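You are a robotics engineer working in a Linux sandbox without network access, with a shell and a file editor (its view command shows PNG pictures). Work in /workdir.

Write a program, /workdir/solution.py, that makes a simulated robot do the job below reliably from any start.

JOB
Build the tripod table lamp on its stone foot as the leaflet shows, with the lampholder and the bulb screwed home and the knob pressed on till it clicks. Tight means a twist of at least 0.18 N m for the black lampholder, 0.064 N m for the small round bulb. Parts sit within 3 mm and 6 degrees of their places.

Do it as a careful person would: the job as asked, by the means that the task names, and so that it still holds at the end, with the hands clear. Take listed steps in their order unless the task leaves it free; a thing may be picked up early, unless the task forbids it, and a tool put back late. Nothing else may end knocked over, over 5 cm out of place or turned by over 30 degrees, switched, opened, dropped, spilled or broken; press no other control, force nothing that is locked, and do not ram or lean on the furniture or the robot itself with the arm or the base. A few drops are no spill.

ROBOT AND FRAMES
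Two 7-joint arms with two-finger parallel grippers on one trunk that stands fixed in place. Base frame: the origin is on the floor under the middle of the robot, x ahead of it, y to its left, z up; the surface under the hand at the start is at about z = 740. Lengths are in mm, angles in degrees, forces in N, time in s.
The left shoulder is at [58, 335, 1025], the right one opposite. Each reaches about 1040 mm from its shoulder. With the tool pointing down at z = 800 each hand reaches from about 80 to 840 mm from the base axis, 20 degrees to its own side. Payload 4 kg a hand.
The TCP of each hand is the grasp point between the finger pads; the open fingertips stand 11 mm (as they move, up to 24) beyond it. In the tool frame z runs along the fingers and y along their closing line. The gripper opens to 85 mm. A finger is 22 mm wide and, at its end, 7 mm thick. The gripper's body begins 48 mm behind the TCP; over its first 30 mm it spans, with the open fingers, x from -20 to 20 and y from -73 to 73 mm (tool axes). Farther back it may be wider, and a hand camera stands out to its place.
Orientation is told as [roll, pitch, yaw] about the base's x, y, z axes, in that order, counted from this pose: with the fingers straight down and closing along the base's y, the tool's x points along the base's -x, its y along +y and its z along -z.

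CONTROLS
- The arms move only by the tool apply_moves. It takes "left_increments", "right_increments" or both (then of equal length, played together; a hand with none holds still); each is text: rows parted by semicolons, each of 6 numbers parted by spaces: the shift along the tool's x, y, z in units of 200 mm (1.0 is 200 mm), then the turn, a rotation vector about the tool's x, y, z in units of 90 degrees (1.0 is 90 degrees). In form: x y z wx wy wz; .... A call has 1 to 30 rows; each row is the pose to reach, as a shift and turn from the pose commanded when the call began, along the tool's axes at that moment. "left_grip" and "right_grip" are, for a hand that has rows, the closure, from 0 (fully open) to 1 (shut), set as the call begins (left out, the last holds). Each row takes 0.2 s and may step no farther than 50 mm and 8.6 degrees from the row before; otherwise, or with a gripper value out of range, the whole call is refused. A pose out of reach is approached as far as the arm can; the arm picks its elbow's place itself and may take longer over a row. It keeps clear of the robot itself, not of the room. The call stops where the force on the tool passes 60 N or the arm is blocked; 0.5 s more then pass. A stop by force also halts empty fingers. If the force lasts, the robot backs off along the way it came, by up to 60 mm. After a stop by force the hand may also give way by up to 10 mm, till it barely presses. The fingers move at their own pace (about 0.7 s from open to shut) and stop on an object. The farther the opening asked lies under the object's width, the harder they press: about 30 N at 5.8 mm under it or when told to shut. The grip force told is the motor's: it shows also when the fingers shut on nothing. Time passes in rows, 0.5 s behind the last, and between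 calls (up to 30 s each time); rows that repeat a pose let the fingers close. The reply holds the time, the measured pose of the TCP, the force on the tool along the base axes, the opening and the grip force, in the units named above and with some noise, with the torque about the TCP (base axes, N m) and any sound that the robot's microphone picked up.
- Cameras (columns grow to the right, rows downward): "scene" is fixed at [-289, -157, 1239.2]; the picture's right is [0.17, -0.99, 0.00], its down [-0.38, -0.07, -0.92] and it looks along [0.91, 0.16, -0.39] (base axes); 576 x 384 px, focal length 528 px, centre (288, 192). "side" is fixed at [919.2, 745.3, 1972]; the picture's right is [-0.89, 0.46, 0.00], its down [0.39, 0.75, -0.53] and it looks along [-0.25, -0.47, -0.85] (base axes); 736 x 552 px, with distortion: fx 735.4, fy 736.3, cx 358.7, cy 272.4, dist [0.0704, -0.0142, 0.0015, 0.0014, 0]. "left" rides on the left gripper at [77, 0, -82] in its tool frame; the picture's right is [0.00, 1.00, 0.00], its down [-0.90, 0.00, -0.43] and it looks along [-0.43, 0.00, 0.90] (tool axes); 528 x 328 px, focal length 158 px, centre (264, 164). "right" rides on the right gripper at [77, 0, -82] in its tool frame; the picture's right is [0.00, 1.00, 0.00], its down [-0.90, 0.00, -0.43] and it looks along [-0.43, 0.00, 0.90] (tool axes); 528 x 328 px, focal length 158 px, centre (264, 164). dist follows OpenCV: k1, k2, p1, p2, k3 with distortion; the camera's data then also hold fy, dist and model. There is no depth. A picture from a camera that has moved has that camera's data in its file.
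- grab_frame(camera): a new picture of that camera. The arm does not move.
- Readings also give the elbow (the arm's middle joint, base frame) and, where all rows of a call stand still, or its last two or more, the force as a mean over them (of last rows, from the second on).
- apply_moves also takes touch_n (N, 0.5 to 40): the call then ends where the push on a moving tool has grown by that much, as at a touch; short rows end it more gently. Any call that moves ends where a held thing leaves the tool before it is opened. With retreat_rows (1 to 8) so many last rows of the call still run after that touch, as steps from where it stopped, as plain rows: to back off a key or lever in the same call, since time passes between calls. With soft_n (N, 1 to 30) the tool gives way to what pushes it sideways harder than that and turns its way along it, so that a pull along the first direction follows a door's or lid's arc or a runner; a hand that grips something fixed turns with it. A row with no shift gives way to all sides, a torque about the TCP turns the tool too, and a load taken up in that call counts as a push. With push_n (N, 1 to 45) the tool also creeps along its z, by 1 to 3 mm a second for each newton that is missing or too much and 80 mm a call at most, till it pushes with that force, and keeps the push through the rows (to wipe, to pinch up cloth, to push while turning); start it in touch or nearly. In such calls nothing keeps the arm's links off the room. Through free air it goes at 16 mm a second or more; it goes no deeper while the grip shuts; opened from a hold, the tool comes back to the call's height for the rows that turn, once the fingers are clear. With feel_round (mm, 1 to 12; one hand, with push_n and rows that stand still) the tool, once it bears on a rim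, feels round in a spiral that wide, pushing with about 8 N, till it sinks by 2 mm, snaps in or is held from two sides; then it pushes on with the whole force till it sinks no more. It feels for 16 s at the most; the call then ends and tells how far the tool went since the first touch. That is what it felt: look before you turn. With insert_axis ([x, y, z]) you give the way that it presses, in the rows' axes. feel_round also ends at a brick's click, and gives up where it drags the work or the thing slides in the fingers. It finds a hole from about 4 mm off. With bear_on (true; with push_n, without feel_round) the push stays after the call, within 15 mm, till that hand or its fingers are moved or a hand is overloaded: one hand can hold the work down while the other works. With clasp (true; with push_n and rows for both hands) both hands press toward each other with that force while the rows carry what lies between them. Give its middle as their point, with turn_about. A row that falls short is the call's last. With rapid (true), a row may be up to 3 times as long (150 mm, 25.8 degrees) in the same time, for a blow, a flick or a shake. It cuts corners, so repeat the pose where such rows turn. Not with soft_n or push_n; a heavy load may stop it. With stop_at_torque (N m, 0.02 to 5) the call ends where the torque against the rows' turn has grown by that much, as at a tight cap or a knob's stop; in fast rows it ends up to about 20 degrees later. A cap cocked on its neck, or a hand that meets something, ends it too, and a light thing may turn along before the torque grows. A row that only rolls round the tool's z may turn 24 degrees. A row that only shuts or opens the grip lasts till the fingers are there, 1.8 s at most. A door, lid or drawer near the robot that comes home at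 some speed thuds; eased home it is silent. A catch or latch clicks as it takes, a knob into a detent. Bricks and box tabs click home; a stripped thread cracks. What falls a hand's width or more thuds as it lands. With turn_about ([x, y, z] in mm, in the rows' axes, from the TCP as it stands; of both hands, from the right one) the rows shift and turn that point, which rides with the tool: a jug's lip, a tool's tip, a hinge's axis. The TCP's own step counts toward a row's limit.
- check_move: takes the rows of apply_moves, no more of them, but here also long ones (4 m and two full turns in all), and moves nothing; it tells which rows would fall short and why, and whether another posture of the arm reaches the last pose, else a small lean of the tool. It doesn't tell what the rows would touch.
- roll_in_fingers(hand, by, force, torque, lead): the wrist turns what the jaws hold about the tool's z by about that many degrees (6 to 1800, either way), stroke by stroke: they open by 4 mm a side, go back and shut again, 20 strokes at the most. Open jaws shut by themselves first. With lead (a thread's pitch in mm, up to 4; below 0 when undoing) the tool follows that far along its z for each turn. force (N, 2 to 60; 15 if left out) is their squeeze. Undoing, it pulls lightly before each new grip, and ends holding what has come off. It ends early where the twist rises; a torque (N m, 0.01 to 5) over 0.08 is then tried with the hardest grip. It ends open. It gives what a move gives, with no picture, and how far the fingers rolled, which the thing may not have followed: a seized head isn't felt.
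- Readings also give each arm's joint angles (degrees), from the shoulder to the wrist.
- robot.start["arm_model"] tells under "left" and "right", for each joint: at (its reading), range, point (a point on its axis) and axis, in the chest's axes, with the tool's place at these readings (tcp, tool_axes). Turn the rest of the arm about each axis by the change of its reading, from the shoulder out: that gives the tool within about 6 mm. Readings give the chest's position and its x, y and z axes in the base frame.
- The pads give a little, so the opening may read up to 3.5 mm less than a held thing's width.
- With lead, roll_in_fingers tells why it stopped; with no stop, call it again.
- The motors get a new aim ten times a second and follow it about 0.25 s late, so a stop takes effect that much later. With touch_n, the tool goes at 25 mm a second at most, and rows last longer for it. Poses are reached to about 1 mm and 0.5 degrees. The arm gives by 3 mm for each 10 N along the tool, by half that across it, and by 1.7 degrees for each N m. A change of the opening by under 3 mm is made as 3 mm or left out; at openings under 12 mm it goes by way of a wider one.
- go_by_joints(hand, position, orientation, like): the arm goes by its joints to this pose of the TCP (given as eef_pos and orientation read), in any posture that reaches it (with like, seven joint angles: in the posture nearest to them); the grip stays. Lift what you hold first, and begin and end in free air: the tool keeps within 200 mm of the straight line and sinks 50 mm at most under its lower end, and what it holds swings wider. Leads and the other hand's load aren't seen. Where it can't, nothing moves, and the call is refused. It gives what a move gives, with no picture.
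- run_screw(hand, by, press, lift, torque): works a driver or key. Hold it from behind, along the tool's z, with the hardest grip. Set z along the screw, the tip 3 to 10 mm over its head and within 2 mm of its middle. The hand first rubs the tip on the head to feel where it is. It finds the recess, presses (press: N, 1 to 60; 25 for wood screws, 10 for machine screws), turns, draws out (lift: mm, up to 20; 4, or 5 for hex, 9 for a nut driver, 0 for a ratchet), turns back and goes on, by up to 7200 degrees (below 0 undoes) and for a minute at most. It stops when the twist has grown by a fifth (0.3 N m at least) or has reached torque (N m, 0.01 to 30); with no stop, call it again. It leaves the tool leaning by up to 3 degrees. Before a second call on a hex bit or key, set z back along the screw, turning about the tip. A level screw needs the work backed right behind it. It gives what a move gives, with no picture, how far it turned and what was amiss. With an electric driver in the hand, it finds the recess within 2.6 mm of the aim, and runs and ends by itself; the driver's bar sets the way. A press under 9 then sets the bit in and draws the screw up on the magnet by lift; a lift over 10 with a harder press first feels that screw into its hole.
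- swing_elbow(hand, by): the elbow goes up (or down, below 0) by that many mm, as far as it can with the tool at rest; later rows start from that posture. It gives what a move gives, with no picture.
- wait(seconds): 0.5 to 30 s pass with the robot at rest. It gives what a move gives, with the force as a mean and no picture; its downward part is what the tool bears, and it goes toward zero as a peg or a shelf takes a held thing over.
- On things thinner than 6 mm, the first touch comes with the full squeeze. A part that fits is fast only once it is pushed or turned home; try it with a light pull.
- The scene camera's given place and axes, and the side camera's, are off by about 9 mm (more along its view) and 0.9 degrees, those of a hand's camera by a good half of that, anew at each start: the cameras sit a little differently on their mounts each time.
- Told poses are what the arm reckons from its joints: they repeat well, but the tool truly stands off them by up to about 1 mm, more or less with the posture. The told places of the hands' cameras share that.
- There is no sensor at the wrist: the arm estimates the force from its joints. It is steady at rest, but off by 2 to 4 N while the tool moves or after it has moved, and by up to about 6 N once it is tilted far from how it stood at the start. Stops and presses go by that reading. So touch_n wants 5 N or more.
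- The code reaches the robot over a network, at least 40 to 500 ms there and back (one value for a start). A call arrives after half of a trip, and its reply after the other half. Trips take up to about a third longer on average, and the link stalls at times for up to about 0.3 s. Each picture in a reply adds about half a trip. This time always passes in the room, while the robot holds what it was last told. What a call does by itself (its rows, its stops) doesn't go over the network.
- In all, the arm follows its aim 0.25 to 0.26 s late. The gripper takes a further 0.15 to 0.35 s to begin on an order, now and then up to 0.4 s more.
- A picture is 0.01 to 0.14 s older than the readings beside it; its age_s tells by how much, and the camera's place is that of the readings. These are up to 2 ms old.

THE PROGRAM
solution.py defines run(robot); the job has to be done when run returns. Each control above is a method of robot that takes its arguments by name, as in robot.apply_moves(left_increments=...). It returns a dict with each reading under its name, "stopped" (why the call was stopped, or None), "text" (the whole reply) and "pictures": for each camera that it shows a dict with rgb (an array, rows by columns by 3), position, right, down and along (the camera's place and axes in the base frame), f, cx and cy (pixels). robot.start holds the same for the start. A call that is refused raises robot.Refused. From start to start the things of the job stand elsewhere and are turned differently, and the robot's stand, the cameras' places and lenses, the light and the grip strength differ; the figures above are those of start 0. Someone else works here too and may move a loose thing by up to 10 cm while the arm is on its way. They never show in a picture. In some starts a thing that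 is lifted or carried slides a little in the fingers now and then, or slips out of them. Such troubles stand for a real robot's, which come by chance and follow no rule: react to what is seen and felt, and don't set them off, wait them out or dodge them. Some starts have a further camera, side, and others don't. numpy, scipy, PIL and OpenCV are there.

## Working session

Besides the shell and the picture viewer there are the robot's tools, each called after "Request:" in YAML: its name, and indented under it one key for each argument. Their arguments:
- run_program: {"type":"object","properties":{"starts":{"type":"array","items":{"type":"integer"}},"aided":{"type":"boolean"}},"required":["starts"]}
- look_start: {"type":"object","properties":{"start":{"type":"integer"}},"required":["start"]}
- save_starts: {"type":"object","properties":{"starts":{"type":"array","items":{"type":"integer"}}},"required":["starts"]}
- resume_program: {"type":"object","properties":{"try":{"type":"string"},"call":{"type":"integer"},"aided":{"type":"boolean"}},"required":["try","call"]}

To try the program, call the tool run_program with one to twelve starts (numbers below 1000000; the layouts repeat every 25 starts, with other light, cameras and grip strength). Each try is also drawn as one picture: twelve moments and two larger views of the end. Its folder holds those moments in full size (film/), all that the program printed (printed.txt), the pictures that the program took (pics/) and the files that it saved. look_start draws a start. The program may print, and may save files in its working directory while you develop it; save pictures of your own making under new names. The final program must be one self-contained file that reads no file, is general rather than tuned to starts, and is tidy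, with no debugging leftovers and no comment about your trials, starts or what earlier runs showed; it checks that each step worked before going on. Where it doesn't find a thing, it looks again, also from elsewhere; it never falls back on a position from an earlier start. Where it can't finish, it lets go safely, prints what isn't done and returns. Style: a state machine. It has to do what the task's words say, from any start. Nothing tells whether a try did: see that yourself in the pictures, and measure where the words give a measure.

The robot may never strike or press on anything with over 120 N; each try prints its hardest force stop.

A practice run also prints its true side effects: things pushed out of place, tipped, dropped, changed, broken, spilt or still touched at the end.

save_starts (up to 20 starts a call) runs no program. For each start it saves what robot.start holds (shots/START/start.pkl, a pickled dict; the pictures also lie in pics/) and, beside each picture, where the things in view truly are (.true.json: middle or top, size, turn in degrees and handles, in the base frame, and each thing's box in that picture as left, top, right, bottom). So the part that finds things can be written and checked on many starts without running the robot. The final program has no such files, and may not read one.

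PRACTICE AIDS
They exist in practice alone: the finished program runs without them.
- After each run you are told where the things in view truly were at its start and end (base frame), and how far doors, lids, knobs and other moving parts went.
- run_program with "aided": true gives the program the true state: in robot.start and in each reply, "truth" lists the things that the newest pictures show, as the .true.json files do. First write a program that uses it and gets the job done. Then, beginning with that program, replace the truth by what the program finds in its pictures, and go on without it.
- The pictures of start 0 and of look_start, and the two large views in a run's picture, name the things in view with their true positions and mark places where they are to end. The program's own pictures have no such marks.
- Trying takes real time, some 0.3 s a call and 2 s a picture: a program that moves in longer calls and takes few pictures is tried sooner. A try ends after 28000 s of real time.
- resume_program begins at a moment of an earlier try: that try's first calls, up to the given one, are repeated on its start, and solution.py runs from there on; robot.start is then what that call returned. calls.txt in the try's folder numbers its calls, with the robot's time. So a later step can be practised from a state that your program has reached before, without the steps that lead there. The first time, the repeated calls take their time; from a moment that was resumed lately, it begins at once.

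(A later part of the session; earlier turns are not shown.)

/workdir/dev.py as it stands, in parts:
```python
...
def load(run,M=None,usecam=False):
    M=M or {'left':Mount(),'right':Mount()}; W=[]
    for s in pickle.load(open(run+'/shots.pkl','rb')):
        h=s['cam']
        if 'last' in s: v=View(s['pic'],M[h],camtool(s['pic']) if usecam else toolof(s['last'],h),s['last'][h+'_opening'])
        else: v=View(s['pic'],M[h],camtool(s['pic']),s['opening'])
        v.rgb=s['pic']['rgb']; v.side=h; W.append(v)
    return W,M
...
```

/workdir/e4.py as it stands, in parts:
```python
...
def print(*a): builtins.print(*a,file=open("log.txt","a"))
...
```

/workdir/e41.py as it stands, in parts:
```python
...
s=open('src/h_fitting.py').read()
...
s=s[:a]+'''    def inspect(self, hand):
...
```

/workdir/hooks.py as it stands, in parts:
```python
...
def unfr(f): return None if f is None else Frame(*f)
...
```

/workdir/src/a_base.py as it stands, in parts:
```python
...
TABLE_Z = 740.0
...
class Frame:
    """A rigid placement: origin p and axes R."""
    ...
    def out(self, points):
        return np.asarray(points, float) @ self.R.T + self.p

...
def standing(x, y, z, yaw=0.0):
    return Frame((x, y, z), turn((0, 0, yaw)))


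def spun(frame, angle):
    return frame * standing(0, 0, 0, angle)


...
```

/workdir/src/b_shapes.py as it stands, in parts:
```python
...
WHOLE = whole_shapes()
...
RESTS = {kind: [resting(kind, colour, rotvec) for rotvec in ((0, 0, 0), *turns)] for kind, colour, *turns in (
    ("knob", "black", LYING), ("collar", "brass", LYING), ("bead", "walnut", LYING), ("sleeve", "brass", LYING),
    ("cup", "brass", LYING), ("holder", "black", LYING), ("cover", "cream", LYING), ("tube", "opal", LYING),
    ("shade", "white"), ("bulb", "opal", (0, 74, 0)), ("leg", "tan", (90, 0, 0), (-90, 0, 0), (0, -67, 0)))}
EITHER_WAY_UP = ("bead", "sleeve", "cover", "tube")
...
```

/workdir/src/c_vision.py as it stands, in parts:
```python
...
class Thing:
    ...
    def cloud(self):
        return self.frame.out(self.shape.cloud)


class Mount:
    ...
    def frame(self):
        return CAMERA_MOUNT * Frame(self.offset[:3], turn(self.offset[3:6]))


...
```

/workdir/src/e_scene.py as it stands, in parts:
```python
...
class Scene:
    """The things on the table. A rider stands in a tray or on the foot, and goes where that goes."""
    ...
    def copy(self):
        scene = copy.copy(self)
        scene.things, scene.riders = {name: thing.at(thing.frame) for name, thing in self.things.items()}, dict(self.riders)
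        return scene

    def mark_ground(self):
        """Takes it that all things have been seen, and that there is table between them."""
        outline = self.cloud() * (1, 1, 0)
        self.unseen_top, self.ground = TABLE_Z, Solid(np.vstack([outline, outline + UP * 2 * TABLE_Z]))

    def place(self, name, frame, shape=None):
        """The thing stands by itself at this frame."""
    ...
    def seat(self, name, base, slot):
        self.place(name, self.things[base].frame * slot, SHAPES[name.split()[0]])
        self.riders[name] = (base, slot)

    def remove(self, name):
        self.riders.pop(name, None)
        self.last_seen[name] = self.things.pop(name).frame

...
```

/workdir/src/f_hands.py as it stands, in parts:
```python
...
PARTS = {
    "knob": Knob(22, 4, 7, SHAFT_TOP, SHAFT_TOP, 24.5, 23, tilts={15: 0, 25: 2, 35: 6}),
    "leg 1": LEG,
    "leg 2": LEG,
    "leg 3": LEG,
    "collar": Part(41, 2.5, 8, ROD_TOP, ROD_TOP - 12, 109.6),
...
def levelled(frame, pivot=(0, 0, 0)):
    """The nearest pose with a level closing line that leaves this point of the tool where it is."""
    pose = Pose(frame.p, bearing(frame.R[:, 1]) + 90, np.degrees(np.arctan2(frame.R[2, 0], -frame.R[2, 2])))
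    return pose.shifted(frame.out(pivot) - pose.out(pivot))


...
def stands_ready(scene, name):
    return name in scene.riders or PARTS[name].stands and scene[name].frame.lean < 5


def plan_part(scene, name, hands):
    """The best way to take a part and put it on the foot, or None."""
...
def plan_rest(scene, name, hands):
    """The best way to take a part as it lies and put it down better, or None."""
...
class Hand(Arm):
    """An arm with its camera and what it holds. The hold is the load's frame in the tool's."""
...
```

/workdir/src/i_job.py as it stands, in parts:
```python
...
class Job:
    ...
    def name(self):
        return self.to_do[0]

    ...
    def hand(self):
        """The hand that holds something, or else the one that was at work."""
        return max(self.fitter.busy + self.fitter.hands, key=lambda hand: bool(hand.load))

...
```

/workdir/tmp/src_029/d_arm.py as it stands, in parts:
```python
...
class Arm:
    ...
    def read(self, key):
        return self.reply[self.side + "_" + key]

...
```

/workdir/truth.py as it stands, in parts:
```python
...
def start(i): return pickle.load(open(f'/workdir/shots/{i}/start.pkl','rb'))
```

```bash
cd /workdir; cat src/h_fitting.py src/i_job.py
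```

```text
# ---------------------------------------------------------------- fitting the parts

KNOB_HEIGHT = 16.0
MEETING = np.array([430.0, 60.0, 1120.0])
TIGHT = "the twist at the wrist rose"


def spiral(way, stretch, pitch=0.95):
    """Offsets to try round an aim, the likeliest first, where the doubt is so many times greater along this bearing."""
    points = np.array([((i + j % 2 / 2) * pitch, j * 0.866 * pitch, 0) for i in range(-9, 10) for j in range(-5, 6)])
    order = np.argsort(np.hypot(points[:, 0] / stretch, points[:, 1]), kind="stable")
    return list(standing(0, 0, 0, way).out(points[order]))


class Fitter(Bench):
    """Takes the parts and puts them together."""

    def __init__(self, robot):
        super().__init__(robot)
        self.rolled = dict.fromkeys(THREADS, 0.0)

    def take(self, name, plan):
        hand = plan.hand

        def grasp():
            return levelled(spun(self.scene[name].frame, plan.spin) * plan.grip, UP * (finger_tip(plan.width) - 6))
        hand.set_opening(plan.wide)
        self.travel(hand, hand.aloft(grasp()))
        views = [hand.look()]
        self.confirm(views, name)
        self.mind_neighbours(views[0], name)
        self.approach(hand, grasp().shifted(UP * 25))
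        views.append(hand.look())
        self.confirm(views, name)
        hand.move(grasp().shifted(UP * 20))
        hand.move(grasp(), step=4, touch_n=8)
        hand.grasp(self.scene[name].at(spun(self.scene[name].frame, plan.spin)), plan.grip, plan.width)

    def shift_foot(self, plan):
        """Carries the foot to its site, just clear of the table, and looks where it has come to stand."""
        hand = plan.hand
        self.take("foot", plan)
        hand.load = None
        hand.rise(10, step=3)
        for frame in plan.path[2:-1]:
            if hand.follow([hand.pose_for(frame.shifted(-UP * 20))], step=8, turn_step=3):
                break
        hand.lower(hand.aim.shifted(-UP * 12), force=12, step=1)
        self.scene.place("foot", standing(*hand.carried.p[:2], TABLE_Z, hand.carried.yaw - plan.spin))
        self.let_go(hand, FOOT.wide)
        self.confirm([self.look_at(hand, self.scene["foot"].frame.p, twist, 300) for twist in (-50, 50)], "foot", 10)

    def let_go(self, hand, opening, rise=45):
        hand.release(opening)
        hand.rise(rise)

    def lay(self, name, plan):
        """Lowers the part till it touches the table, and lets go of it."""
        hand = plan.hand
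        self.approach(hand, hand.pose_for(plan.path[0].shifted(UP * 25)))
        hand.lower(hand.pose_for(plan.path[0].shifted(-UP * 15)))
        self.scene.last_seen[name] = plan.path[0]
        self.let_go(hand, plan.wide)

    def aim(self, name, plan):
        """Brings the part over its place, and takes a fresh bearing on that and on the part."""
        hand, base = plan.hand, plan.base

        def hover():
            return hand.pose_for(self.scene[base].frame * plan.path[-1])
        self.travel(hand, hand.aloft(hover().shifted(-heading(hover().azimuth) * (120 if plan.width > 50 else 60))))
        views = [hand.look()]
        self.confirm(views, base)
        self.mind_neighbours(views[0], base)
        for _ in range(3):
            self.approach(hand, hover())
            views.append(hand.look())
            if hand.track(views[-1], self.scene.standing()) < 1.2:
                break
        self.confirm(views, base)
        hand.move(*[hand.pose_for(self.scene[base].frame * frame) for frame in plan.path[:0:-1]], touch_n=10)

    def probe(self, hand, mouth, depth):
        """Comes down on the mouth, free of the arm's own small errors, and goes on till it touches; gives the level then."""
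        force, pace = (5.5, 0.6) if hand.load.kind == "leg" else (7.0, 1.0)
        for above, step in ((10, 3.0), (6, 2.0), (3, 1.5)):
            if hand.lower(hand.pose_for(mouth.shifted(UP * above)), step=step):
                return hand.level
            hand.trim(hand.hold.p)
        for down, step in ((min(depth, 7), pace), (depth - 9, 3.0), (depth, 1.5)):
            goal = hand.pose_for(mouth.shifted(-UP * down))
            if goal.p[2] < hand.aim.p[2] - 0.5 and hand.lower(goal, force if step < 1 else 7.0, step):
                break
        return hand.level

    def insert(self, hand, mouth, gap, tries):
        """Feels the load into a place that lies this gap below its mouth, trying round the aim where it meets a rim."""
        nominal = mouth.p[2] - TABLE_Z
        offsets, rims = [], []
        for _ in range(tries):
            if not offsets:
                offsets, rims = spiral(hand.aim.azimuth, 2.2 if hand.slid else 1.01), [nominal] * 2
                if gap < 6:
                    rims = [self.probe(hand, mouth.shifted(heading(hand.aim.azimuth + 90) * 4.5), 6)] * 2
                    log("rim", rims[0])  #dbg
                    hand.rise(8, step=3)
            log("offset", offsets[0][:2])  #dbg
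            level = self.probe(hand, mouth.shifted(offsets.pop(0)), gap + 6.5)
            log("try", hand.load.name, "level %.1f" % level, "off", (hand.carried.p - mouth.p)[:2], "F", hand.force)  #dbg
            if level < nominal - gap - 4.5:
                hand.rise(nominal + 12 - level, step=4)
                break
            if level < np.median(rims[-3:]) - gap + min(6, 0.45 * gap):
                return
            on_rim = -4 < level - nominal < 10
            touch = (hand.tool, mouth.p[2] - 0.5) if on_rim else None
            rims += [level] if on_rim else []
            hand.rise(max(4.0, nominal + 12 - level), step=4)
            if hand.track(hand.look(), self.scene.standing(), touch) > 1.2:
                offsets = []
        raise Misfit("the %s does not go in" % hand.load.name)

    def inspect(self, hand):
        """Shows the load to the other hand's camera from the side, to learn how it sits in the fingers."""
        other, side = self.other(hand), hand.outward
        self.ready(other)
        place = MEETING * (1, side, 1)
        self.travel(hand, Pose(place, 0, 0))
        self.busy.append(other)
        self.cross(other, Pose(place + (0, -170 * side, 48) - tool_axes(90 * side, 58) @ CAMERA_MOUNT.p, 90 * side, 58))
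        for azimuth in (0, -25, 25):
            hand.move(Pose(place, azimuth, 0))
            hand.rest()
            share, slide = slide_from_aside(other.look(), hand.tool, hand.opening, hand.load.at(hand.carried))
            log("inspect", share, slide.p[::2], turn_of(slide.R)[1])  #dbg
            if share > 0.55:
                hand.hold, hand.imprint, hand.slid = slide * hand.hold, None, True
                hand.track(hand.look())
                return

    def leave(self, name, plan):
        """Lets go of a part that is in its place, and draws the hand clear."""
        hand, part = plan.hand, PARTS[name]
        self.scene.seat(name, "foot", plan.path[0])
        if part is LEG:
            hand.release(17)
            out = self.scene[name].frame.R[:, 0]
            hand.move(hand.aim.shifted(out * 4 + UP * 12), hand.aim.shifted(out * 10 + UP * 45), step=8)
        else:
            self.let_go(hand, part.wide, 30)

    def press_knob(self, hand):
        """Presses the knob with the edge of the shut fingers till it clicks."""
        hand.set_opening(0)
        edge = hand.aim.R @ (2 - PAD_HALF, 0, finger_tip(0))
        on_top = Pose(self.scene["knob"].frame.p + UP * KNOB_HEIGHT - edge, hand.aim.azimuth, hand.aim.tilt)
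        for step in (1.5, 3.0, 4.5):
            hand.move(on_top.shifted(UP * 14), on_top.shifted(UP * 5), step=5)
            hand.lower(on_top.shifted(-UP * 25), force=38, step=step)
            note(hand, "pressed")  #dbg
            hand.move(on_top.shifted(UP * 25), step=8)
            if hand.clicked:
                return
        raise Trouble("the knob does not click")

    def screw(self, name, plan):
        """Turns a part that sits on its thread till it is tight."""
        hand, part, (lead, torque) = plan.hand, PARTS[name], THREADS[name]
        expected, rolled = 360 * (part.rest - part.seat) / lead, 0.0
        self.scene.seat(name, "foot", plan.path[0])
        if hand.slid:
            hand.release(part.wide)
            hand.move(levelled(self.scene[name].frame.shifted(UP * (part.rest - part.seat)) * plan.grip), step=2, turn_step=2)
        hand.load, tight = None, False
        while not tight and rolled < 2 * expected:
            hand.reply = self.robot.roll_in_fingers(hand=hand.side, by=720, force=20, torque=torque, lead=lead)
            rolled += max(1.0, float(re.search(r"fingers rolled: (-?[\d.]+)", hand.reply["text"]).group(1)))
            tight = TIGHT in (hand.reply["stopped"] or "")
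            log("rolled", rolled, hand.reply["stopped"], hand.tool.p)  #dbg
        hand.aim = hand.measured()
        self.let_go(hand, max(part.wide, hand.opening))
        hand.reset_aim()
        self.rolled[name] += rolled
        if not tight or self.rolled[name] < 0.5 * expected:
            raise Trouble("the %s has not been screwed home" % name)

    def seen_in_place(self, name, hand):
        """Looks whether the part stands in its place on the lamp."""
        scene = self.scene
        self.travel(hand, hand.aloft(hand.aim))
        views = [hand.look()]
        self.confirm(views, "foot", 6 if name in THREADS else 2)
        thing = scene[name].at(scene[name].frame)
        fit(views, {thing: (1, 1, 3, 2, 2, 2)}, (3, 2, 1.5), scene.standing())
        share, count = support(views, thing, scene.standing())
        off = scene[name].frame.inverse() * thing.frame
        log("check", name, off.p, turn_of(off.R), share, count)  #dbg
        return share > 0.65 and count >= 15 and norm(off.p) < 3


# ---------------------------------------------------------------- the job

ATTEMPTS = 12
POOR = -32.0


class Job:
    """The state machine. Each state is a method that gives the next one; a Trouble leads to `recover`."""

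    def __init__(self, robot):
        self.robot, self.fitter = robot, Fitter(robot)
        self.to_do = list(PARTS)
        self.plan = self.trouble = None
        self.surveyed = self.sited = self.tidied = False
        self.failures = self.shifts = 0

    def run(self):
        state = self.survey
        while state:
            TAG[0] = state.__name__ + " " + (self.to_do or [""])[0]  #dbg
            checkpoint(self, state)  #dbg
            try:
                state = state()
            except (Trouble, self.robot.Refused) as trouble:
                log("TROUBLE", trouble)  #dbg
                self.trouble = trouble
                self.failures += ATTEMPTS // 3 if isinstance(trouble, Hopeless) else 1
                state = None if state == self.give_up else self.recover if self.failures < ATTEMPTS + 4 else self.give_up

    @property
    def scene(self):
        return self.fitter.scene

    @property
    def name(self):
        return self.to_do[0]

    @property
    def hand(self):
        """The hand that holds something, or else the one that was at work."""
        return max(self.fitter.busy + self.fitter.hands, key=lambda hand: bool(hand.load))

    @property
    def fastened(self):
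        """Whether the part in turn is one that is screwed or pressed on."""
        return self.name in ("knob", *THREADS)

    def survey(self):
        self.fitter.survey()
        self.surveyed, self.failures = True, 0
        return self.site

    def site(self):
        """Brings the foot to where all the remaining steps can be done, or else the next one, unless it stands there."""
        scene, hands, good_enough = self.scene, self.fitter.hands, -17 - 8 * self.shifts
        site = choose_site(scene, hands, self.to_do, good_enough)
        self.sited = site is scene["foot"].frame
        site = site or choose_site(scene, hands, self.to_do[:1], good_enough)
        if site is None or self.shifts > ATTEMPTS:
            raise Hopeless("there is no place to fit the %s" % self.name)
        if site is scene["foot"].frame:
            self.shifts = 0
            return self.choose
        self.plan = plan_shift(scene, site, hands)
        if self.fitter.ready(self.plan.hand):
            self.shifts += 1
            self.fitter.shift_foot(self.plan)
        return self.site

    def choose(self):
        """Plans the part's way onto the lamp; or, where it has come to lie badly, to a better place first."""
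        scene, hands, ready = self.scene, self.fitter.hands, stands_ready(self.scene, self.name)
        if self.failures >= ATTEMPTS:
            return self.give_up
        plan = plan_part(scene, self.name, hands)
        if not ready or self.failures and not self.tidied and self.name not in scene.riders and (not plan or plan.worth < POOR):
            plan = plan_rest(scene, self.name, hands) or plan
        if not plan and not ready:
            scene.remove(self.name)
            raise Hopeless("there is no getting hold of the %s" % self.name)
        if not plan:
            return self.site
        self.plan = plan
        log("=====", self.name, plan.hand.side, levelled(plan.grip).tilt, levelled(plan.grip).azimuth, plan.worth)  #dbg
        describe(self)  #dbg
        return self.take if self.fitter.ready(plan.hand) else self.choose

    def take(self):
        hand = self.plan.hand
        self.fitter.take(self.name, self.plan)
        if self.scene.base_of(self.name) == "foot":
            return self.fasten
        self.scene.remove(self.name)
        hand.rise(30, step=6)
        hand.track(hand.look())
        return self.carry

    def carry(self):
        if not self.plan.base:
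            self.fitter.lay(self.name, self.plan)
            return self.take_stock
        self.fitter.aim(self.name, self.plan)
        return self.insert

    def insert(self):
        part, plan = PARTS[self.name], self.plan
        mouth, rest = (part.mouth, part.rest) if plan.base == "foot" else (SHAPES[plan.base].height, plan.path[0].p[2])
        place = self.scene[plan.base].frame * plan.path[0]
        plan.hand.clicked = False
        self.fitter.insert(plan.hand, place.shifted(UP * (mouth - plan.path[0].p[2])), mouth - rest, min(8 + 5 * self.failures, 26))
        if plan.base == "foot":
            return self.fasten
        self.scene.last_seen[self.name] = place
        self.fitter.let_go(plan.hand, plan.wide)
        return self.take_stock

    def take_stock(self):
        """Looks how a part has come to rest that was put down to be taken afresh."""
        self.failures, self.tidied = self.failures + 1, True
        self.fitter.seek(self.plan.hand, self.name)
        return self.choose

    def fasten(self):
        if self.name in THREADS:
            self.fitter.screw(self.name, self.plan)
        else:
            self.fitter.leave(self.name, self.plan)
        if self.name == "knob":
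            self.fitter.press_knob(self.plan.hand)
        return self.check

    def check(self):
        if not self.fitter.seen_in_place(self.name, self.plan.hand) and not self.fastened:
            self.scene.remove(self.name)
            self.fitter.seek(self.plan.hand, self.name)
            if self.scene.base_of(self.name) != "foot":
                raise Trouble("the %s has not stayed in its place" % self.name)
        self.to_do.pop(0)
        self.failures, self.tidied = 0, False
        return self.finish if not self.to_do else self.choose if self.sited else self.site

    def recover(self):
        """Gets the hand clear, and notes what has fallen or been moved."""
        scene, hand = self.scene, self.hand
        hand.rest(1.0)
        if hand.load and hand.emptied:
            scene.last_seen[self.name], hand.load, self.tidied = hand.carried, None, False
            self.fitter.fallen.add(self.name)
        if self.plan and hand is self.plan.hand and not hand.load:
            hand.set_opening(max(hand.opening, self.plan.wide))
        if "fell short" in str(self.trouble) or "blocked" in str(self.trouble):
            hand.reset_aim()
            hand.straighten()
        else:
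            hand.rise(30)
        if not hand.load and self.failures >= ATTEMPTS:
            return self.give_up
        return self.look_again if self.surveyed else self.survey

    def look_again(self):
        """Finds what is not where it was, and takes the work up where it stands."""
        scene, hand = self.scene, self.hand
        moved = getattr(self.trouble, "name", None)
        if moved in PARTS:
            scene.remove(moved)
        elif moved:
            self.fitter.search(hand, moved)
            self.sited &= moved != "foot"
        for name in self.to_do[bool(hand.load):]:
            if name not in scene.things and self.failures < ATTEMPTS:
                self.fitter.seek(hand, name)
        if hand.load:
            return self.replan
        if scene.base_of(self.name) == "foot" and not self.fastened:
            return self.check
        return self.choose if self.sited or not stands_ready(scene, self.name) else self.site

    def replan(self):
        """Finds a new way for the part in the fingers: onto the lamp or, if that keeps failing, down to be taken afresh."""
        scene, name, hand = self.scene, self.name, self.hand
        if isinstance(self.trouble, Misfit) and hand.load.kind == "leg":
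            self.fitter.inspect(hand)
        grip, stubborn = hand.hold.inverse(), self.failures >= ATTEMPTS or isinstance(self.trouble, Misfit) and self.failures % 3 == 0
        plan = self.plan.base == "foot" and not stubborn and plan_put(scene, name, hand, grip)
        plan = plan or plan_down(scene, name, hand, grip, self.plan.width, berths(scene, name, hand, hand.carried.R))
        if not plan:
            raise Hopeless("there is no way to put the %s down" % name)
        self.plan = plan
        describe(self)  #dbg
        return self.carry

    def finish(self):
        for hand in self.fitter.busy:
            self.fitter.cross(hand, hand.parked())
        print("The lamp is built.")

    def give_up(self):
        print("Not done: %s (%s)." % (", ".join(self.to_do), self.trouble))
        hand = self.hand
        if hand.load:
            hand.lower(hand.aim.at_height(TABLE_Z), step=4)
            self.fitter.let_go(hand, self.plan.wide)
        for hand in self.fitter.busy:
            self.fitter.cross(hand, hand.parked())


def run(robot):
    Job(robot).run()
```

```bash
cd /workdir; cat q0.py; echo ------; cat q3.py; echo ------; cat x9.py; echo -----; cat x8.py; echo ----; cat dev.py; echo ----; cat mock.py | head -80; ls runs | tail -20
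```

```text
exec(open('dev.py').read())
DROPS=[]
def load_drops(runs):
    out=[]
    for r in runs:
        W=loadk('runs/'+r)
        for d in pickle.load(open('runs/'+r+'/drops.pkl','rb')):
            sc=Scene()
            for k,f in d['things'].items(): sc.place(k,unfr(f))
            sc.riders={k:(b,unfr(f)) for k,(b,f) in d['riders'].items()}
            sc.mark_ground()
            d.update(run=r,scene=sc,F=W[slice(*d['far'])],N=W[slice(*d['near'])]); out.append(d)
    return out
def crop(v,p,half,sc):
    u=np.clip(v.project(np.array(p,float))[0],half,v.size-half).astype(int)
    return cv2.resize(v.rgb[u[1]-half:u[1]+half,u[0]-half:u[0]+half],None,fx=sc,fy=sc,interpolation=cv2.INTER_CUBIC)
def sheet(ims,cols,fn='tmp/m.png'):
    h=max(i.shape[0] for i in ims); w=max(i.shape[1] for i in ims)
    o=np.zeros((h*((len(ims)+cols-1)//cols),w*cols,3),np.uint8)
    for k,i in enumerate(ims): o[k//cols*h:k//cols*h+i.shape[0],k%cols*w:k%cols*w+i.shape[1]]=i
    cv2.imwrite(fn,o[...,::-1])
def label(im,t):
    im=np.ascontiguousarray(im); cv2.putText(im,t,(2,11),0,0.4,(255,255,0),1); return im
------
exec(open('q0.py').read())
D=load_drops(['029_start135','029_start141','029_start145','029_start138'])
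def sightings(scene,name,views,centre,half,spacing):
    kind=name.split()[0]; others=scene.standing([name])
    for v in views:
        for o in others: v.blank(o)
    places=area(centre,half,spacing,TABLE_Z)
    H=Heights(scene.cloud([name,'leaflet']),margin=5)
    tops=np.column_stack([places[:,:2],H.tops[H.cells(places)]-5])
    places=np.vstack([places,tops[tops[:,2]>TABLE_Z+2]])
    found=[]
    for shape,inner in RESTS[kind]:
        step=10 if kind=='leg' else 30
        for f in scan(views,shape,places,yaws(range(0,360,step) if inner.lean else [0]),4):
            t=Thing(name,f,shape)
            if name in MARKS:
                fit(views,{t:ON_TABLE},(4,3),others); turn_by_marks(views,t,*MARKS[name])
            fit(views,{t:(30,30,0,0,0,30)},(4,3,2),others)
            c=likeness(views,shape,t.frame.p[None],t.frame.R)[0]; s,n=support(views,t,others,1.0)
            found.append((1.5*c+s*n/(n+8),c,s,n,t.frame*inner))
    return sorted(found,key=lambda e:-e[0])
if __name__=='__main__':
  sel=eval(sys.argv[1]) if len(sys.argv)>1 else range(35)
  for i,d in enumerate(D):
    if i not in sel or not d['N']: continue
    sc=d['scene']; t0=time.time()
    # earlier drops of this run are not in the scene: blank them
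    prev=[e for e in D[:i] if e['run']==d['run'] and e['p'] is not None]
    for e in prev:
        for v in d['F']:
            r=max(e['true']['size'])/2+2
            if 'leg' not in e['name'] and e['name']!='tube': v.blank(Thing('x',Frame(e['p']),Shape(0,0).solid(drum(min(r,e['true']['size'][0]/2+6),-8,8))))
    F=sightings(sc,d['name'],d['F'],d['at'],250,4 if d['name'] in('sleeve','cover','tube') or 'leg' in d['name'] else 5)
    mid=WHOLE[d['name'].split()[0]].middle
    print(i,d['name'],d['true']['tilt'],'%.0fs'%(time.time()-t0),' | '.join('%s%.2f(%.2f %.2f %d) L%d d%d'%('*' if norm(f.out(mid)-d['p'])<25 else '',q,c,s,n,f.lean,norm(f.out(mid)-d['p'])) for q,c,s,n,f in F[:4]))
------
NAMES={'knob':'knob','collar':'collar','bead':'bead','sleeve':'neck sleeve','cup':'cup','holder':'lampholder','cover':'cover','bulb':'bulb','tube':'tube','shade':'lampshade','leg':'lamp leg'}
class Tr2(Traced):
    def __getattr__(s,name):
        f=Traced.__getattr__(s,name)
        def call(**k):
            r=f(**k)
            if name=='grab_frame':
                T=r.get('truth'); T=T.get('things',T) if isinstance(T,dict) else T; s.truth=T
            return r
        return call
def true_of(R,name,taken):
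    c=[t for t in R.truth or [] if NAMES[name.split()[0]] in t['name'] and all(norm(np.array(t['centre'])-p)>4 for p in taken)]
    return c[0] if c else None
def run(robot):
    R=Tr2(robot); J=Job(R); B=J.fitter; rng=np.random.default_rng(start_no()); out=[]
    try:
        TAG[0]='survey'; B.survey(); checkpoint(J,J.choose)
        for name in ['knob','leg 1','collar','bead','sleeve','cup','holder','cover','bulb','leg 3','tube','leg 2','shade']:
          try:
            TAG[0]='take '+name
            part=PARTS[name]; cloud=B.scene.cloud([name]); th=B.scene[name]
            plan=plan_part(B.scene,name,B.hands)
            if not plan:
                lifts=[[spun(th.frame,s).shifted(UP*z) for z in (0,35)] for s in part.spins]
                ways=[(best_path(h,lifts,g,part.wide,cloud),c,h,g) for c,g in part.grips() for h in B.hands]
                ways=[Plan(w[0]-c,h,g,w[1][0].yaw-th.frame.yaw,None) for w,c,h,g in ways if w]
                if not ways: log('no plan',name); continue
                plan=max(ways,key=lambda p:p.worth)
            h=plan.hand; B.ready(h)
            legs=[np.array(t['centre']) for t in R.truth if 'lamp leg' in t['name'] and norm(np.array(t['centre'])[:2]-th.frame.out((-20,0,57))[:2])>15] if part is LEG else []
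            legs+=[o['p'] for o in out if o['name'].startswith('leg') and o['p'] is not None and part is LEG]+[B.scene[n].frame.out((-20.5,0,57)) for n in RACK_SLOTS if n!=name and n in B.scene.things and part is LEG]
            B.take(name,part,plan); B.scene.remove(name); h.rise(30,step=6); g=h.aim; TAG[0]='drop '+name
            f=B.scene['foot'].frame.p; q=g.p+(f-g.p)*rng.uniform(0.2,0.6)+np.r_[rng.uniform(-70,70,2),0]
            goal=h.aloft(h.within_reach(h.unwound(Pose(np.r_[q[:2],g.p[2]],g.azimuth,g.tilt)),5)); B.travel(h,goal)
            h.load=None; way=unit((f-g.p)*(1,1,0))*rng.uniform(0,25)
            h.play([h.within_reach(h.aim.shifted(way*k)) for k in (1,2,3)],min(85,part.width+8)); h.rest(3.0); c=h.tool.p.copy(); h.set_opening(85)
            n0=len(SHOTS); t=None
            for tw in (-75,0,75): B.look_at(h,c,tw,380); t=true_of(R,name,legs) or t
            n1=len(SHOTS)
            if t and t['centre'][2]>700:
                p=np.array(t['centre']); TAG[0]='near '+name
                for tw in (-75,0,75): B.look_at(h,p,tw,215+t['centre'][2]-740); t=true_of(R,name,legs) or t
            log('dropped',name,'at',c,'->',t and {k:v for k,v in t.items() if k not in('name','box')},'dist %.0f'%norm((np.array(t['centre'])-c)[:2]) if t else '')
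            out.append(dict(name=name,at=c,p=t and np.array(t['centre']),true=t,far=(n0,n1),near=(n1,len(SHOTS)),things={k:fr(x.frame) for k,x in B.scene.things.items()},riders={k:(b,fr(x)) for k,(b,x) in B.scene.riders.items()}))
          except Trouble as e:
            log('TROUBLE',name,e); h.load=None; h.set_opening(85); h.reset_aim(); h.straighten()
            if isinstance(e,Moved):
                try: B.search(h,e.name)
                except Trouble: pass
    except Exception: log(traceback.format_exc())
    pickle.dump(out,open('drops.pkl','wb')); dump()
-----
_chk=Job.check
def _check(s):
    nxt=_chk(s)
    if STOP_AFTER and STOP_AFTER not in s.to_do: return None
    return nxt
_check.__name__='check'; Job.check=_check
STOP_AFTER=CK and CK['plain']['to_do'][0]
----
import pickle,glob,time,sys,os,json
src=''.join(open(f).read() for f in sorted(glob.glob('/workdir/src/*.py')))
exec(compile(src,'all','exec'))
from mont import mont
from truth import truth,start
np.set_printoptions(precision=2,suppress=True,linewidth=160)
def toolof(r,h): return Frame(r[h+'_eef_pos'],Rotation.from_euler('xyz',r[h+'_orientation'],degrees=True).as_matrix()@np.diag([-1.,1,-1]))
def camtool(p):
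    u,_,vt=np.linalg.svd(np.array([p['right'],p['down'],p['along']]).T)
    return Frame(p['position'],u@vt)*CAMERA_MOUNT.inverse()
def load(run,M=None,usecam=False):
    M=M or {'left':Mount(),'right':Mount()}; W=[]
    for s in pickle.load(open(run+'/shots.pkl','rb')):
        h=s['cam']
        if 'last' in s: v=View(s['pic'],M[h],camtool(s['pic']) if usecam else toolof(s['last'],h),s['last'][h+'_opening'])
        else: v=View(s['pic'],M[h],camtool(s['pic']),s['opening'])
        v.rgb=s['pic']['rgb']; v.side=h; W.append(v)
    return W,M
def overlay(v,things,sc=3,box=None,others=(),around=None,half=70):
    im=cv2.resize(np.clip(v.image,0,255).astype(np.uint8),None,fx=sc,fy=sc,interpolation=cv2.INTER_CUBIC)
    for t in things:
        P,n,s,g,_,_=v.edges(t,1.5,others)
        for u,a,b in zip((v.project(P)[0]+.5)*sc-.5,s,g):
            cv2.circle(im,(int(round(u[0])),int(round(u[1]))),1,(0,255,0) if abs(a)<1 and b>6 else (255,0,255),-1)
    if around is not None:
        u=np.clip(v.project(np.array(around,float))[0],half,v.size-half).astype(int); box=(u[0]-half,u[1]-half,u[0]+half,u[1]+half)
    if box: im=im[box[1]*sc:box[3]*sc,box[0]*sc:box[2]*sc]
    return im
def cal0():
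    offs,things=pickle.load(open('/workdir/tmp/cal0.pkl','rb'))
    W,M=load('/workdir/runs/005_start0')
    for h in M: M[h].offset=offs[h]; M[h].known=True
    return W,M,[Thing(n,Frame(p,R)) for n,p,R in things]
def rect(v,frame,xs,zs,res=0.2):
    x,z=np.meshgrid(np.arange(xs[0],xs[1],res),np.arange(zs[1],zs[0],-res))
    P=frame.out(np.stack([x,0*x,z],-1)); u,d=v.project(P); u=u.astype(np.float32)
    return cv2.remap(v.rgb,u[...,0],u[...,1],cv2.INTER_CUBIC)
def loadk(run):
    W=[]
    for s in pickle.load(open(run+'/shots.pkl','rb')):
        h=s['cam']; m=Mount(); m.offset=s['mount']; m.known=s['known']
        v=View(s['pic'],m,toolof(s['last'],h),s['last'][h+'_opening']); v.rgb=s['pic']['rgb']; v.side=h; v.tag=s['tag']; v.last=s['last']; W.append(v)
    return W
exec(open('/workdir/hooks.py').read())
def log(*a): print(*[('%.2f'%x if isinstance(x,float) else x) for x in a])
def keep(*a): pass
def residuals(pairs,others,reach=1.5,label=''):
    """pairs: (view, thing). Per edge primitive: offset outward (horizontal) and up, in mm."""
    sh=pairs[0][1].shape
    for k,e in enumerate(sh.edges):
        A=[];b=[];w=[];P=[]
        for v,t in pairs:
            s1=copy.copy(sh); s1.edges=[e]; t1=Thing(t.name,t.frame,s1)
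            pts,n,shift,g,_,_=v.edges(t1,reach,[o for o in others if o.name!=t.name]+[t])
            if not len(pts): continue
            allp,_,out,_,_=s1.outline(t.frame.into(v.camera.p)); loc=t.frame.into(pts)
            o=out[np.linalg.norm(loc[:,None]-allp[None],axis=2).argmin(1)]*[1,1,0]; o=unit(o)@t.frame.R.T
            pull,_=v.pulls(pts,n); A.append(np.c_[(pull*o).sum(1),pull@t.frame.R[:,2]]); b.append(shift); w.append(np.clip((g-4)/12,0,1)); P.append(loc)
        if not A: continue
        A=np.vstack(A);b=np.concatenate(b);w=np.concatenate(w);P=np.vstack(P); x=np.zeros(2)
        for _ in range(8):
            r=w/(1+((b-A@x)/.3)**2); H=A.T@(A*r[:,None])+np.eye(2)*.05; x=np.linalg.solve(H,A.T@(r*b))
        print('%s %2d n=%4d w=%.2f at r=%.1f z=%.1f  d_out=%.2f d_z=%.2f +-%s mad=%.2f'%(label,k,len(b),w.mean(),np.hypot(P[:,0],P[:,1]).mean(),P[:,2].mean(),x[0],x[1],np.sqrt(np.diag(np.linalg.inv(H)))*.3,np.median(abs(b-A@x)[w>.3]) if (w>.3).any() else -1))
----
from dev import *
import copy
exec(open('/workdir/hooks.py').read())
def log(*a): print(*[('%.2f'%x if isinstance(x,float) else x) for x in a])
class Fake:
    def __init__(s,i):
        s.start=start(i); s.r=dict(s.start); s.r['stopped']=None; s.n=0
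    def apply_moves(s,**k):
        s.r=dict(s.r)
        for h in('left','right'):
            if h+'_increments' in k:
                rows=np.array([[float(x) for x in r.split()] for r in k[h+'_increments'].split(';')]); s.n+=len(rows)
                f=toolof(s.r,h)*Frame(rows[-1,:3]*200,turn(rows[-1,3:]*90))
                s.r[h+'_eef_pos']=f.p; s.r[h+'_orientation']=Rotation.from_matrix(f.R@np.diag([-1.,1,-1])).as_euler('xyz',degrees=True)
            if h+'_grip' in k: s.r[h+'_opening']=85*(1-k[h+'_grip'])
        return s.r
    def wait(s,**k): return s.r
    def grab_frame(s,camera): return s.start
    def check_move(s,**k): return {'text':'ok'}
def full_truth(i):
    T=truth(i)
    return T
import dev
dev.log=log; dev.keep=lambda *a:None
026_start115
026_start126
026_start130
026_start131
026_start135
026_start136
026_start138
026_start141
026_start143
026_start144
026_start145
026_start147
027_start130
028_start126
029_start135
029_start138
029_start141
029_start145
030_start135
031_start135
```

```bash
cd /workdir; cat dry3.py; echo -----; cat sm.py lg.sh tr.sh g5.py; cat ed.py; ls runs/029_start138 | head -50; df -h /workdir | tail -1
```

```text
from dry import *
from k1 import scene_of
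for r in sys.argv[1:]:
    S=scene_of(sorted(glob.glob('runs/'+r+'/ck_*_site_*'))[0]); dry(int(r.split('start')[1])%25,S,True)
-----
import sys,re,glob
for r in sorted(sum([glob.glob('runs/'+a+'*') for a in sys.argv[1:]],[])):
    print('##',r[5:],end=' '); line=''
    for l in open(r+'/log.txt'):
        m=re.match(r'\[\d+\|(\d+)\] (.*)',l)
        if not m:
            if 'Error' in l: line+=' !!'+l.strip()
            continue
        n,t=m.groups(); t=re.sub(r' +',' ',t).replace('[ ','[').replace(' ]',']')
        if t.startswith('====='):
            w=t.split(); line+=' | '+''.join(w[1:-4])[:4]+':'+w[-4][0]+'%d'%float(w[-3])+('i' if abs(float(w[-2]))>90 else '')+('(%d)'%float(w[-1]) if float(w[-1])<-12 else '')
        elif t.startswith('try'): line+=' %.0f'%float(re.search(r'level (\S+)',t).group(1))
        elif t.startswith('track') and 'SLID' in t:
            v=re.search(r'turn (\S+) under \[(.*?)\] margin (\S+)',t); u=[float(x) for x in v.group(2).split()]
            line+=' S(%.1f,z%.1f,%s°,m%.0f)'%((u[0]**2+u[1]**2)**.5,u[2],v.group(1),float(v.group(3)))
        elif t.startswith(('TROUBLE','DROP','LOST','END','retrieve')): line+=' <<#%s %s>>'%(n,t[:110].replace('TROUBLE ',''))
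        elif t.startswith('check'):
            w=t.split()
            if float(w[-2])<0.6: line+=' C%s/%s'%(w[-2],w[-1])
    print(line)
#!/bin/bash
sed 's/the force on the tool changed by as much as was asked; the commanded pose now lies on the row.s line, as far along as the tool got/TOUCH/; s/ J \[.*//; s/  */ /g; s/\[ /[/g; s/ \]/]/g' runs/$1/log.txt | grep -v "${2:-zzzz}" | cut -c1-${3:-200}
#!/bin/bash
# tr.sh RUN from to
awk -v a=$2 -v b=$3 '/^[0-9]+ /{n=$1} n>=a && n<=b' runs/$1/trace.txt | grep -v " wait \|grab_frame" | tr '\n' '~' | sed 's/~ *=>/ =>/g; s/~ *!!/ !!/g' | tr '~' '\n' | sed 's/apply_moves//; s/_increments//; s/ T\[[^]]*\]//; s/  */ /g; s/\[ /[/g; s/ \]/]/g; s/the force on the tool changed by as much as was asked; the commanded pose now lies on the row.s line, as far along as the tool got/TOUCH/' | cut -c1-${4:-280}
from dev import *
W=loadk(sys.argv[1]); idx=eval(sys.argv[2]); 
box=eval(sys.argv[3]) if len(sys.argv)>3 else (164,110,364,310)
sc=float(sys.argv[4]) if len(sys.argv)>4 else 2.3
mont([W[i].rgb[box[1]:box[3],box[0]:box[2]] for i in idx],int(1900/((box[2]-box[0])*sc)),sc,labels=['%d %s'%(i,W[i].tag) for i in idx])
def sub(f,a,b,n=1):
    f='/workdir/src/'+f.replace('.py','')+'.py' if '/' not in f else f
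    s=open(f).read(); assert s.count(a)>=1,(f,a); open(f,'w').write(s.replace(a,b) if n==0 else s.replace(a,b,n))
calls.txt
ck_046_choose_knob.pkl
drops.pkl
film
film.png
log.txt
pics
printed.txt
shots.pkl
solution.py
trace.txt
/dev/vda        252G  5.4G   76G   7% /
```

```bash
cd /workdir; cat > q5.py <<'EOF'
exec(open('q0.py').read())
class R0:
    def __init__(s,i): s.start=start(i)
def scene_ck(fn):
    d=pickle.load(open(fn,'rb')); sc=Scene()
    for k,f in d['things'].items(): sc.place(k,unfr(f))
    sc.riders={k:(b,unfr(f)) for k,(b,f) in d['riders'].items()}; sc.mark_ground(); return sc,d
if __name__=='__main__':
  rng=np.random.default_rng(int(sys.argv[2]) if len(sys.argv)>2 else 0)
  for run in sys.argv[1].split(','):
    no=int(run.split('start')[1]); R=R0(no%25); hands=[Hand(R,'left'),Hand(R,'right')]
    for h in hands: h.mount.fitted=True
    for fn in sorted(glob.glob('runs/'+run+'/ck_*_choose_*')):
        sc,d=scene_ck(fn); name=d['plain']['to_do'][0]; kind=name.split()[0]
        if len(sys.argv)>3 and kind not in sys.argv[3]: continue
        src_p=sc[name].frame.p; sc.remove(name); foot=sc['foot'].frame.p
        rests=[f for _,f in RESTS[kind][not PARTS[name].stands:] if f.lean>1]+([WHOLE[kind].flip] if kind not in EITHER_WAY_UP+('leg','bulb') else [])
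        for rest in rests:
            tree=cKDTree(sc.cloud()[:,:2])
            for _ in range(500):
                p=src_p+(foot-src_p)*rng.uniform(0.1,0.9)+np.r_[rng.uniform(-90,90,2),0]; f=standing(*p[:2],TABLE_Z,rng.uniform(0,360))*rest
                if tree.query(f.out(WHOLE[kind].cloud)[:,:2])[0].min()>3: break
            gap=tree.query(f.out(WHOLE[kind].cloud)[:,:2])[0].min()
            s2=sc.copy(); s2.place(name,f,WHOLE[kind]); out='%s %s L%d gap%d:'%(run,name,f.lean,gap)
            for step in range(4):
                t0=time.time(); P=plan_rest(s2,name,hands); dt=time.time()-t0
                if not P: out+=' NONE(%.0fs)'%dt; break
                pick=levelled(spun(s2[name].frame,P.spin)*P.grip)
                dst=(s2[P.base].frame if P.base else Frame())*P.path[0]
                out+=' [%s w%d %s L%d pick%d put%d wd%d %.0fs]'%(P.hand.side[0],P.worth,P.base,dst.lean,pick.tilt,levelled(dst*P.grip).tilt,P.width,dt)
                if P.base: s2.seat(name,P.base,P.path[0])
                else: s2.place(name,dst if not(kind in EITHER_WAY_UP and dst.lean>170) else dst*WHOLE[kind].flip,WHOLE[kind])
                if stands_ready(s2,name):
                    Q=plan_part(s2,name,hands); out+=' -> %s'%(Q and '%d'%Q.worth); break
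            print(out,flush=True)
EOF
timeout 560 python3 q5.py 026_start135,026_start141 0
```

```text
026_start135 knob L90 gap22: [l w-9 None L0 pick-24 put65 wd22 1s] -> -7
026_start135 knob L180 gap4: NONE(2s)
026_start135 leg 1 L90 gap21: [l w-45 None L90 pick4 put4 wd12 0s] [l w-46 None L90 pick-5 put-5 wd12 0s] [l w-46 None L90 pick-5 put-5 wd12 0s] [l w-46 None L90 pick-5 put-5 wd12 0s]
026_start135 leg 1 L90 gap12: [l w-46 None L90 pick-5 put-5 wd12 0s] [l w-46 None L90 pick5 put5 wd12 0s] [l w-46 None L90 pick5 put5 wd12 0s] [l w-45 None L90 pick5 put5 wd12 0s]
026_start135 leg 1 L67 gap3: [l w-20 rack L0 pick-32 put35 wd10 0s] -> -9
026_start135 leg 2 L90 gap15: [l w-49 None L90 pick4 put4 wd12 0s] [l w-46 None L90 pick4 put4 wd12 0s] [l w-46 None L90 pick4 put4 wd12 0s] [l w-46 None L90 pick4 put4 wd12 0s]
026_start135 leg 2 L90 gap14: [l w-46 None L90 pick5 put5 wd12 0s] [l w-45 None L90 pick5 put5 wd12 0s] [l w-45 None L90 pick5 put5 wd12 0s] [l w-45 None L90 pick5 put5 wd12 0s]
026_start135 leg 2 L67 gap27: [l w-15 rack L0 pick42 put-24 wd10 0s] -> -6
026_start135 leg 3 L90 gap40: [l w-47 None L90 pick-4 put-4 wd12 0s] [l w-18 rack L0 pick55 put-35 wd12 0s] -> -18
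026_start135 leg 3 L90 gap11: [l w-51 None L90 pick5 put5 wd11 0s] [l w-47 None L90 pick5 put5 wd12 0s] [l w-46 None L90 pick5 put5 wd12 0s] [l w-43 rack L0 pick64 put-25 wd12 0s] -> -17
026_start135 leg 3 L67 gap28: [l w-9 rack L0 pick-32 put35 wd10 0s] -> -17
026_start135 collar L90 gap26: [l w-10 None L0 pick-24 put65 wd41 1s] -> -3
026_start135 collar L179 gap93: [l w-51 None L90 pick-25 put65 wd41 2s] [l w-43 None L90 pick5 put5 wd41 1s] [l w-9 None L0 pick-24 put65 wd41 1s] -> -3
026_start135 bead L90 gap13: [l w-48 None L90 pick0 put-14 wd16 2s] [l w-10 None L180 pick-25 put64 wd26 2s] -> -8
026_start135 bead L90 gap32: [l w-12 None L0 pick-24 put65 wd26 2s] -> -9
026_start135 sleeve L90 gap32: [l w-50 None L90 pick5 put5 wd15 2s] [l w-13 None L0 pick-24 put65 wd15 2s] -> -7
026_start135 cup L90 gap41: [l w-11 None L0 pick-24 put65 wd62 2s] -> -3
026_start135 cup L180 gap60: [l w-52 None L90 pick-25 put65 wd62 3s] [l w-10 None L0 pick-24 put65 wd62 2s] -> -2
026_start135 holder L90 gap10: NONE(2s)
026_start135 holder L180 gap16: [l w-62 None L90 pick-25 put65 wd26 2s] [l w-9 None L0 pick-24 put65 wd26 2s] -> -2
026_start135 cover L90 gap11: NONE(3s)
026_start135 bulb L74 gap10: NONE(1s)
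026_start135 tube L90 gap20: [l w-7 None L0 pick-24 put65 wd56 1s] -> -1
026_start135 shade L180 gap5: [l w-76 None L180 pick4 put4 wd62 0s] [l w-75 None L180 pick4 put4 wd62 0s] [l w-75 None L180 pick4 put4 wd62 0s] [l w-75 None L180 pick4 put4 wd62 0s]
026_start141 knob L90 gap15: [l w-51 None L90 pick10 put-4 wd14 2s] [l w-12 None L0 pick55 put-34 wd22 2s] -> -6
026_start141 knob L180 gap12: [r w-59 None L90 pick-25 put65 wd22 2s] [r w-58 None L90 pick55 put55 wd22 2s] [l w-21 None L0 pick-35 put54 wd22 2s] -> -6
026_start141 leg 1 L90 gap15: [l w-46 None L90 pick5 put5 wd12 0s] [r w-46 None L90 pick5 put5 wd12 0s] [r w-46 None L90 pick5 put5 wd12 0s] [l w-45 None L90 pick4 put4 wd12 0s]
026_start141 leg 1 L90 gap36: [l w-46 None L90 pick5 put5 wd12 0s] [r w-46 None L90 pick5 put5 wd12 1s] [r w-47 None L90 pick5 put5 wd12 0s] [l w-31 rack L0 pick-35 put55 wd12 0s] -> -8
026_start141 leg 1 L67 gap56: [l w-43 None L67 pick1 put1 wd10 0s] [l w-21 rack L0 pick31 put-35 wd10 0s] -> -8
026_start141 leg 2 L90 gap6: [l w-46 None L90 pick4 put4 wd12 0s] [r w-46 None L90 pick5 put5 wd12 1s] [r w-46 None L90 pick5 put5 wd12 0s] [l w-45 None L90 pick4 put4 wd12 0s]
026_start141 leg 2 L90 gap38: [l w-46 None L90 pick5 put5 wd12 0s] [l w-29 rack L0 pick-35 put55 wd12 0s] -> -7
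026_start141 leg 2 L67 gap11: [l w-15 rack L0 pick-31 put35 wd10 0s] -> -8
026_start141 leg 3 L90 gap35: [l w-45 None L90 pick4 put4 wd12 0s] [l w-21 rack L0 pick55 put-35 wd12 0s] -> -22
026_start141 leg 3 L90 gap12: [l w-49 None L90 pick5 put5 wd11 0s] [l w-54 None L90 pick25 put25 wd12 1s] [l w-51 None L90 pick35 put35 wd12 0s] [l w-20 rack L0 pick-35 put55 wd12 0s] -> -22
026_start141 leg 3 L67 gap22: [l w-7 rack L0 pick31 put-35 wd10 0s] -> -21
026_start141 collar L90 gap3: [r w-49 None L90 pick5 put5 wd15 2s] [l w-43 None L90 pick15 put15 wd41 1s] [l w-42 None L90 pick15 put15 wd41 2s] [l w-42 None L90 pick5 put5 wd41 1s]
026_start141 collar L179 gap12: [r w-70 None L90 pick-25 put65 wd41 3s] [r w-79 None L90 pick55 put55 wd41 3s] [r w-45 None L90 pick5 put5 wd15 2s] [l w-43 None L90 pick5 put5 wd41 2s]
026_start141 bead L90 gap14: [l w-47 None L90 pick10 put-4 wd16 3s] [l w-12 None L0 pick-35 put54 wd26 3s] -> -7
026_start141 sleeve L90 gap10: [l w-55 None L90 pick10 put-4 wd15 3s] [l w-17 None L180 pick55 put-34 wd15 3s] -> -6
026_start141 cup L90 gap6: [l w-12 None L0 pick-35 put54 wd62 2s] -> -1
026_start141 cup L179 gap27: [l w-55 None L90 pick54 put-35 wd62 2s] [l w-14 None L0 pick-35 put54 wd62 3s] -> -1
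026_start141 holder L90 gap19: [l w-15 None L0 pick-24 put65 wd26 2s] -> -4
026_start141 holder L180 gap3: NONE(3s)
026_start141 holder L90 gap48: [r w-42 None L90 pick5 put5 wd26 1s] [r w-15 None L0 pick-24 put65 wd26 2s] -> None
026_start141 holder L180 gap30: [l w-54 None L90 pick-35 put55 wd26 3s] [l w-43 None L90 pick5 put5 wd26 1s] [r w-14 None L0 pick-24 put65 wd26 2s] -> None
026_start141 cover L90 gap22: [r w-9 None L0 pick-35 put54 wd33 2s] -> -3
026_start141 bulb L74 gap16: [l w-35 board L0 pick-28 put45 wd39 1s] -> -6
026_start141 tube L90 gap30: [l w-9 None L0 pick-24 put65 wd56 1s] -> 0
026_start141 shade L180 gap40: [r w-77 None L180 pick5 put5 wd62 0s] [r w-76 None L180 pick5 put5 wd62 0s] [r w-76 None L180 pick5 put5 wd62 0s] [r w-76 None L180 pick5 put5 wd62 0s]
```

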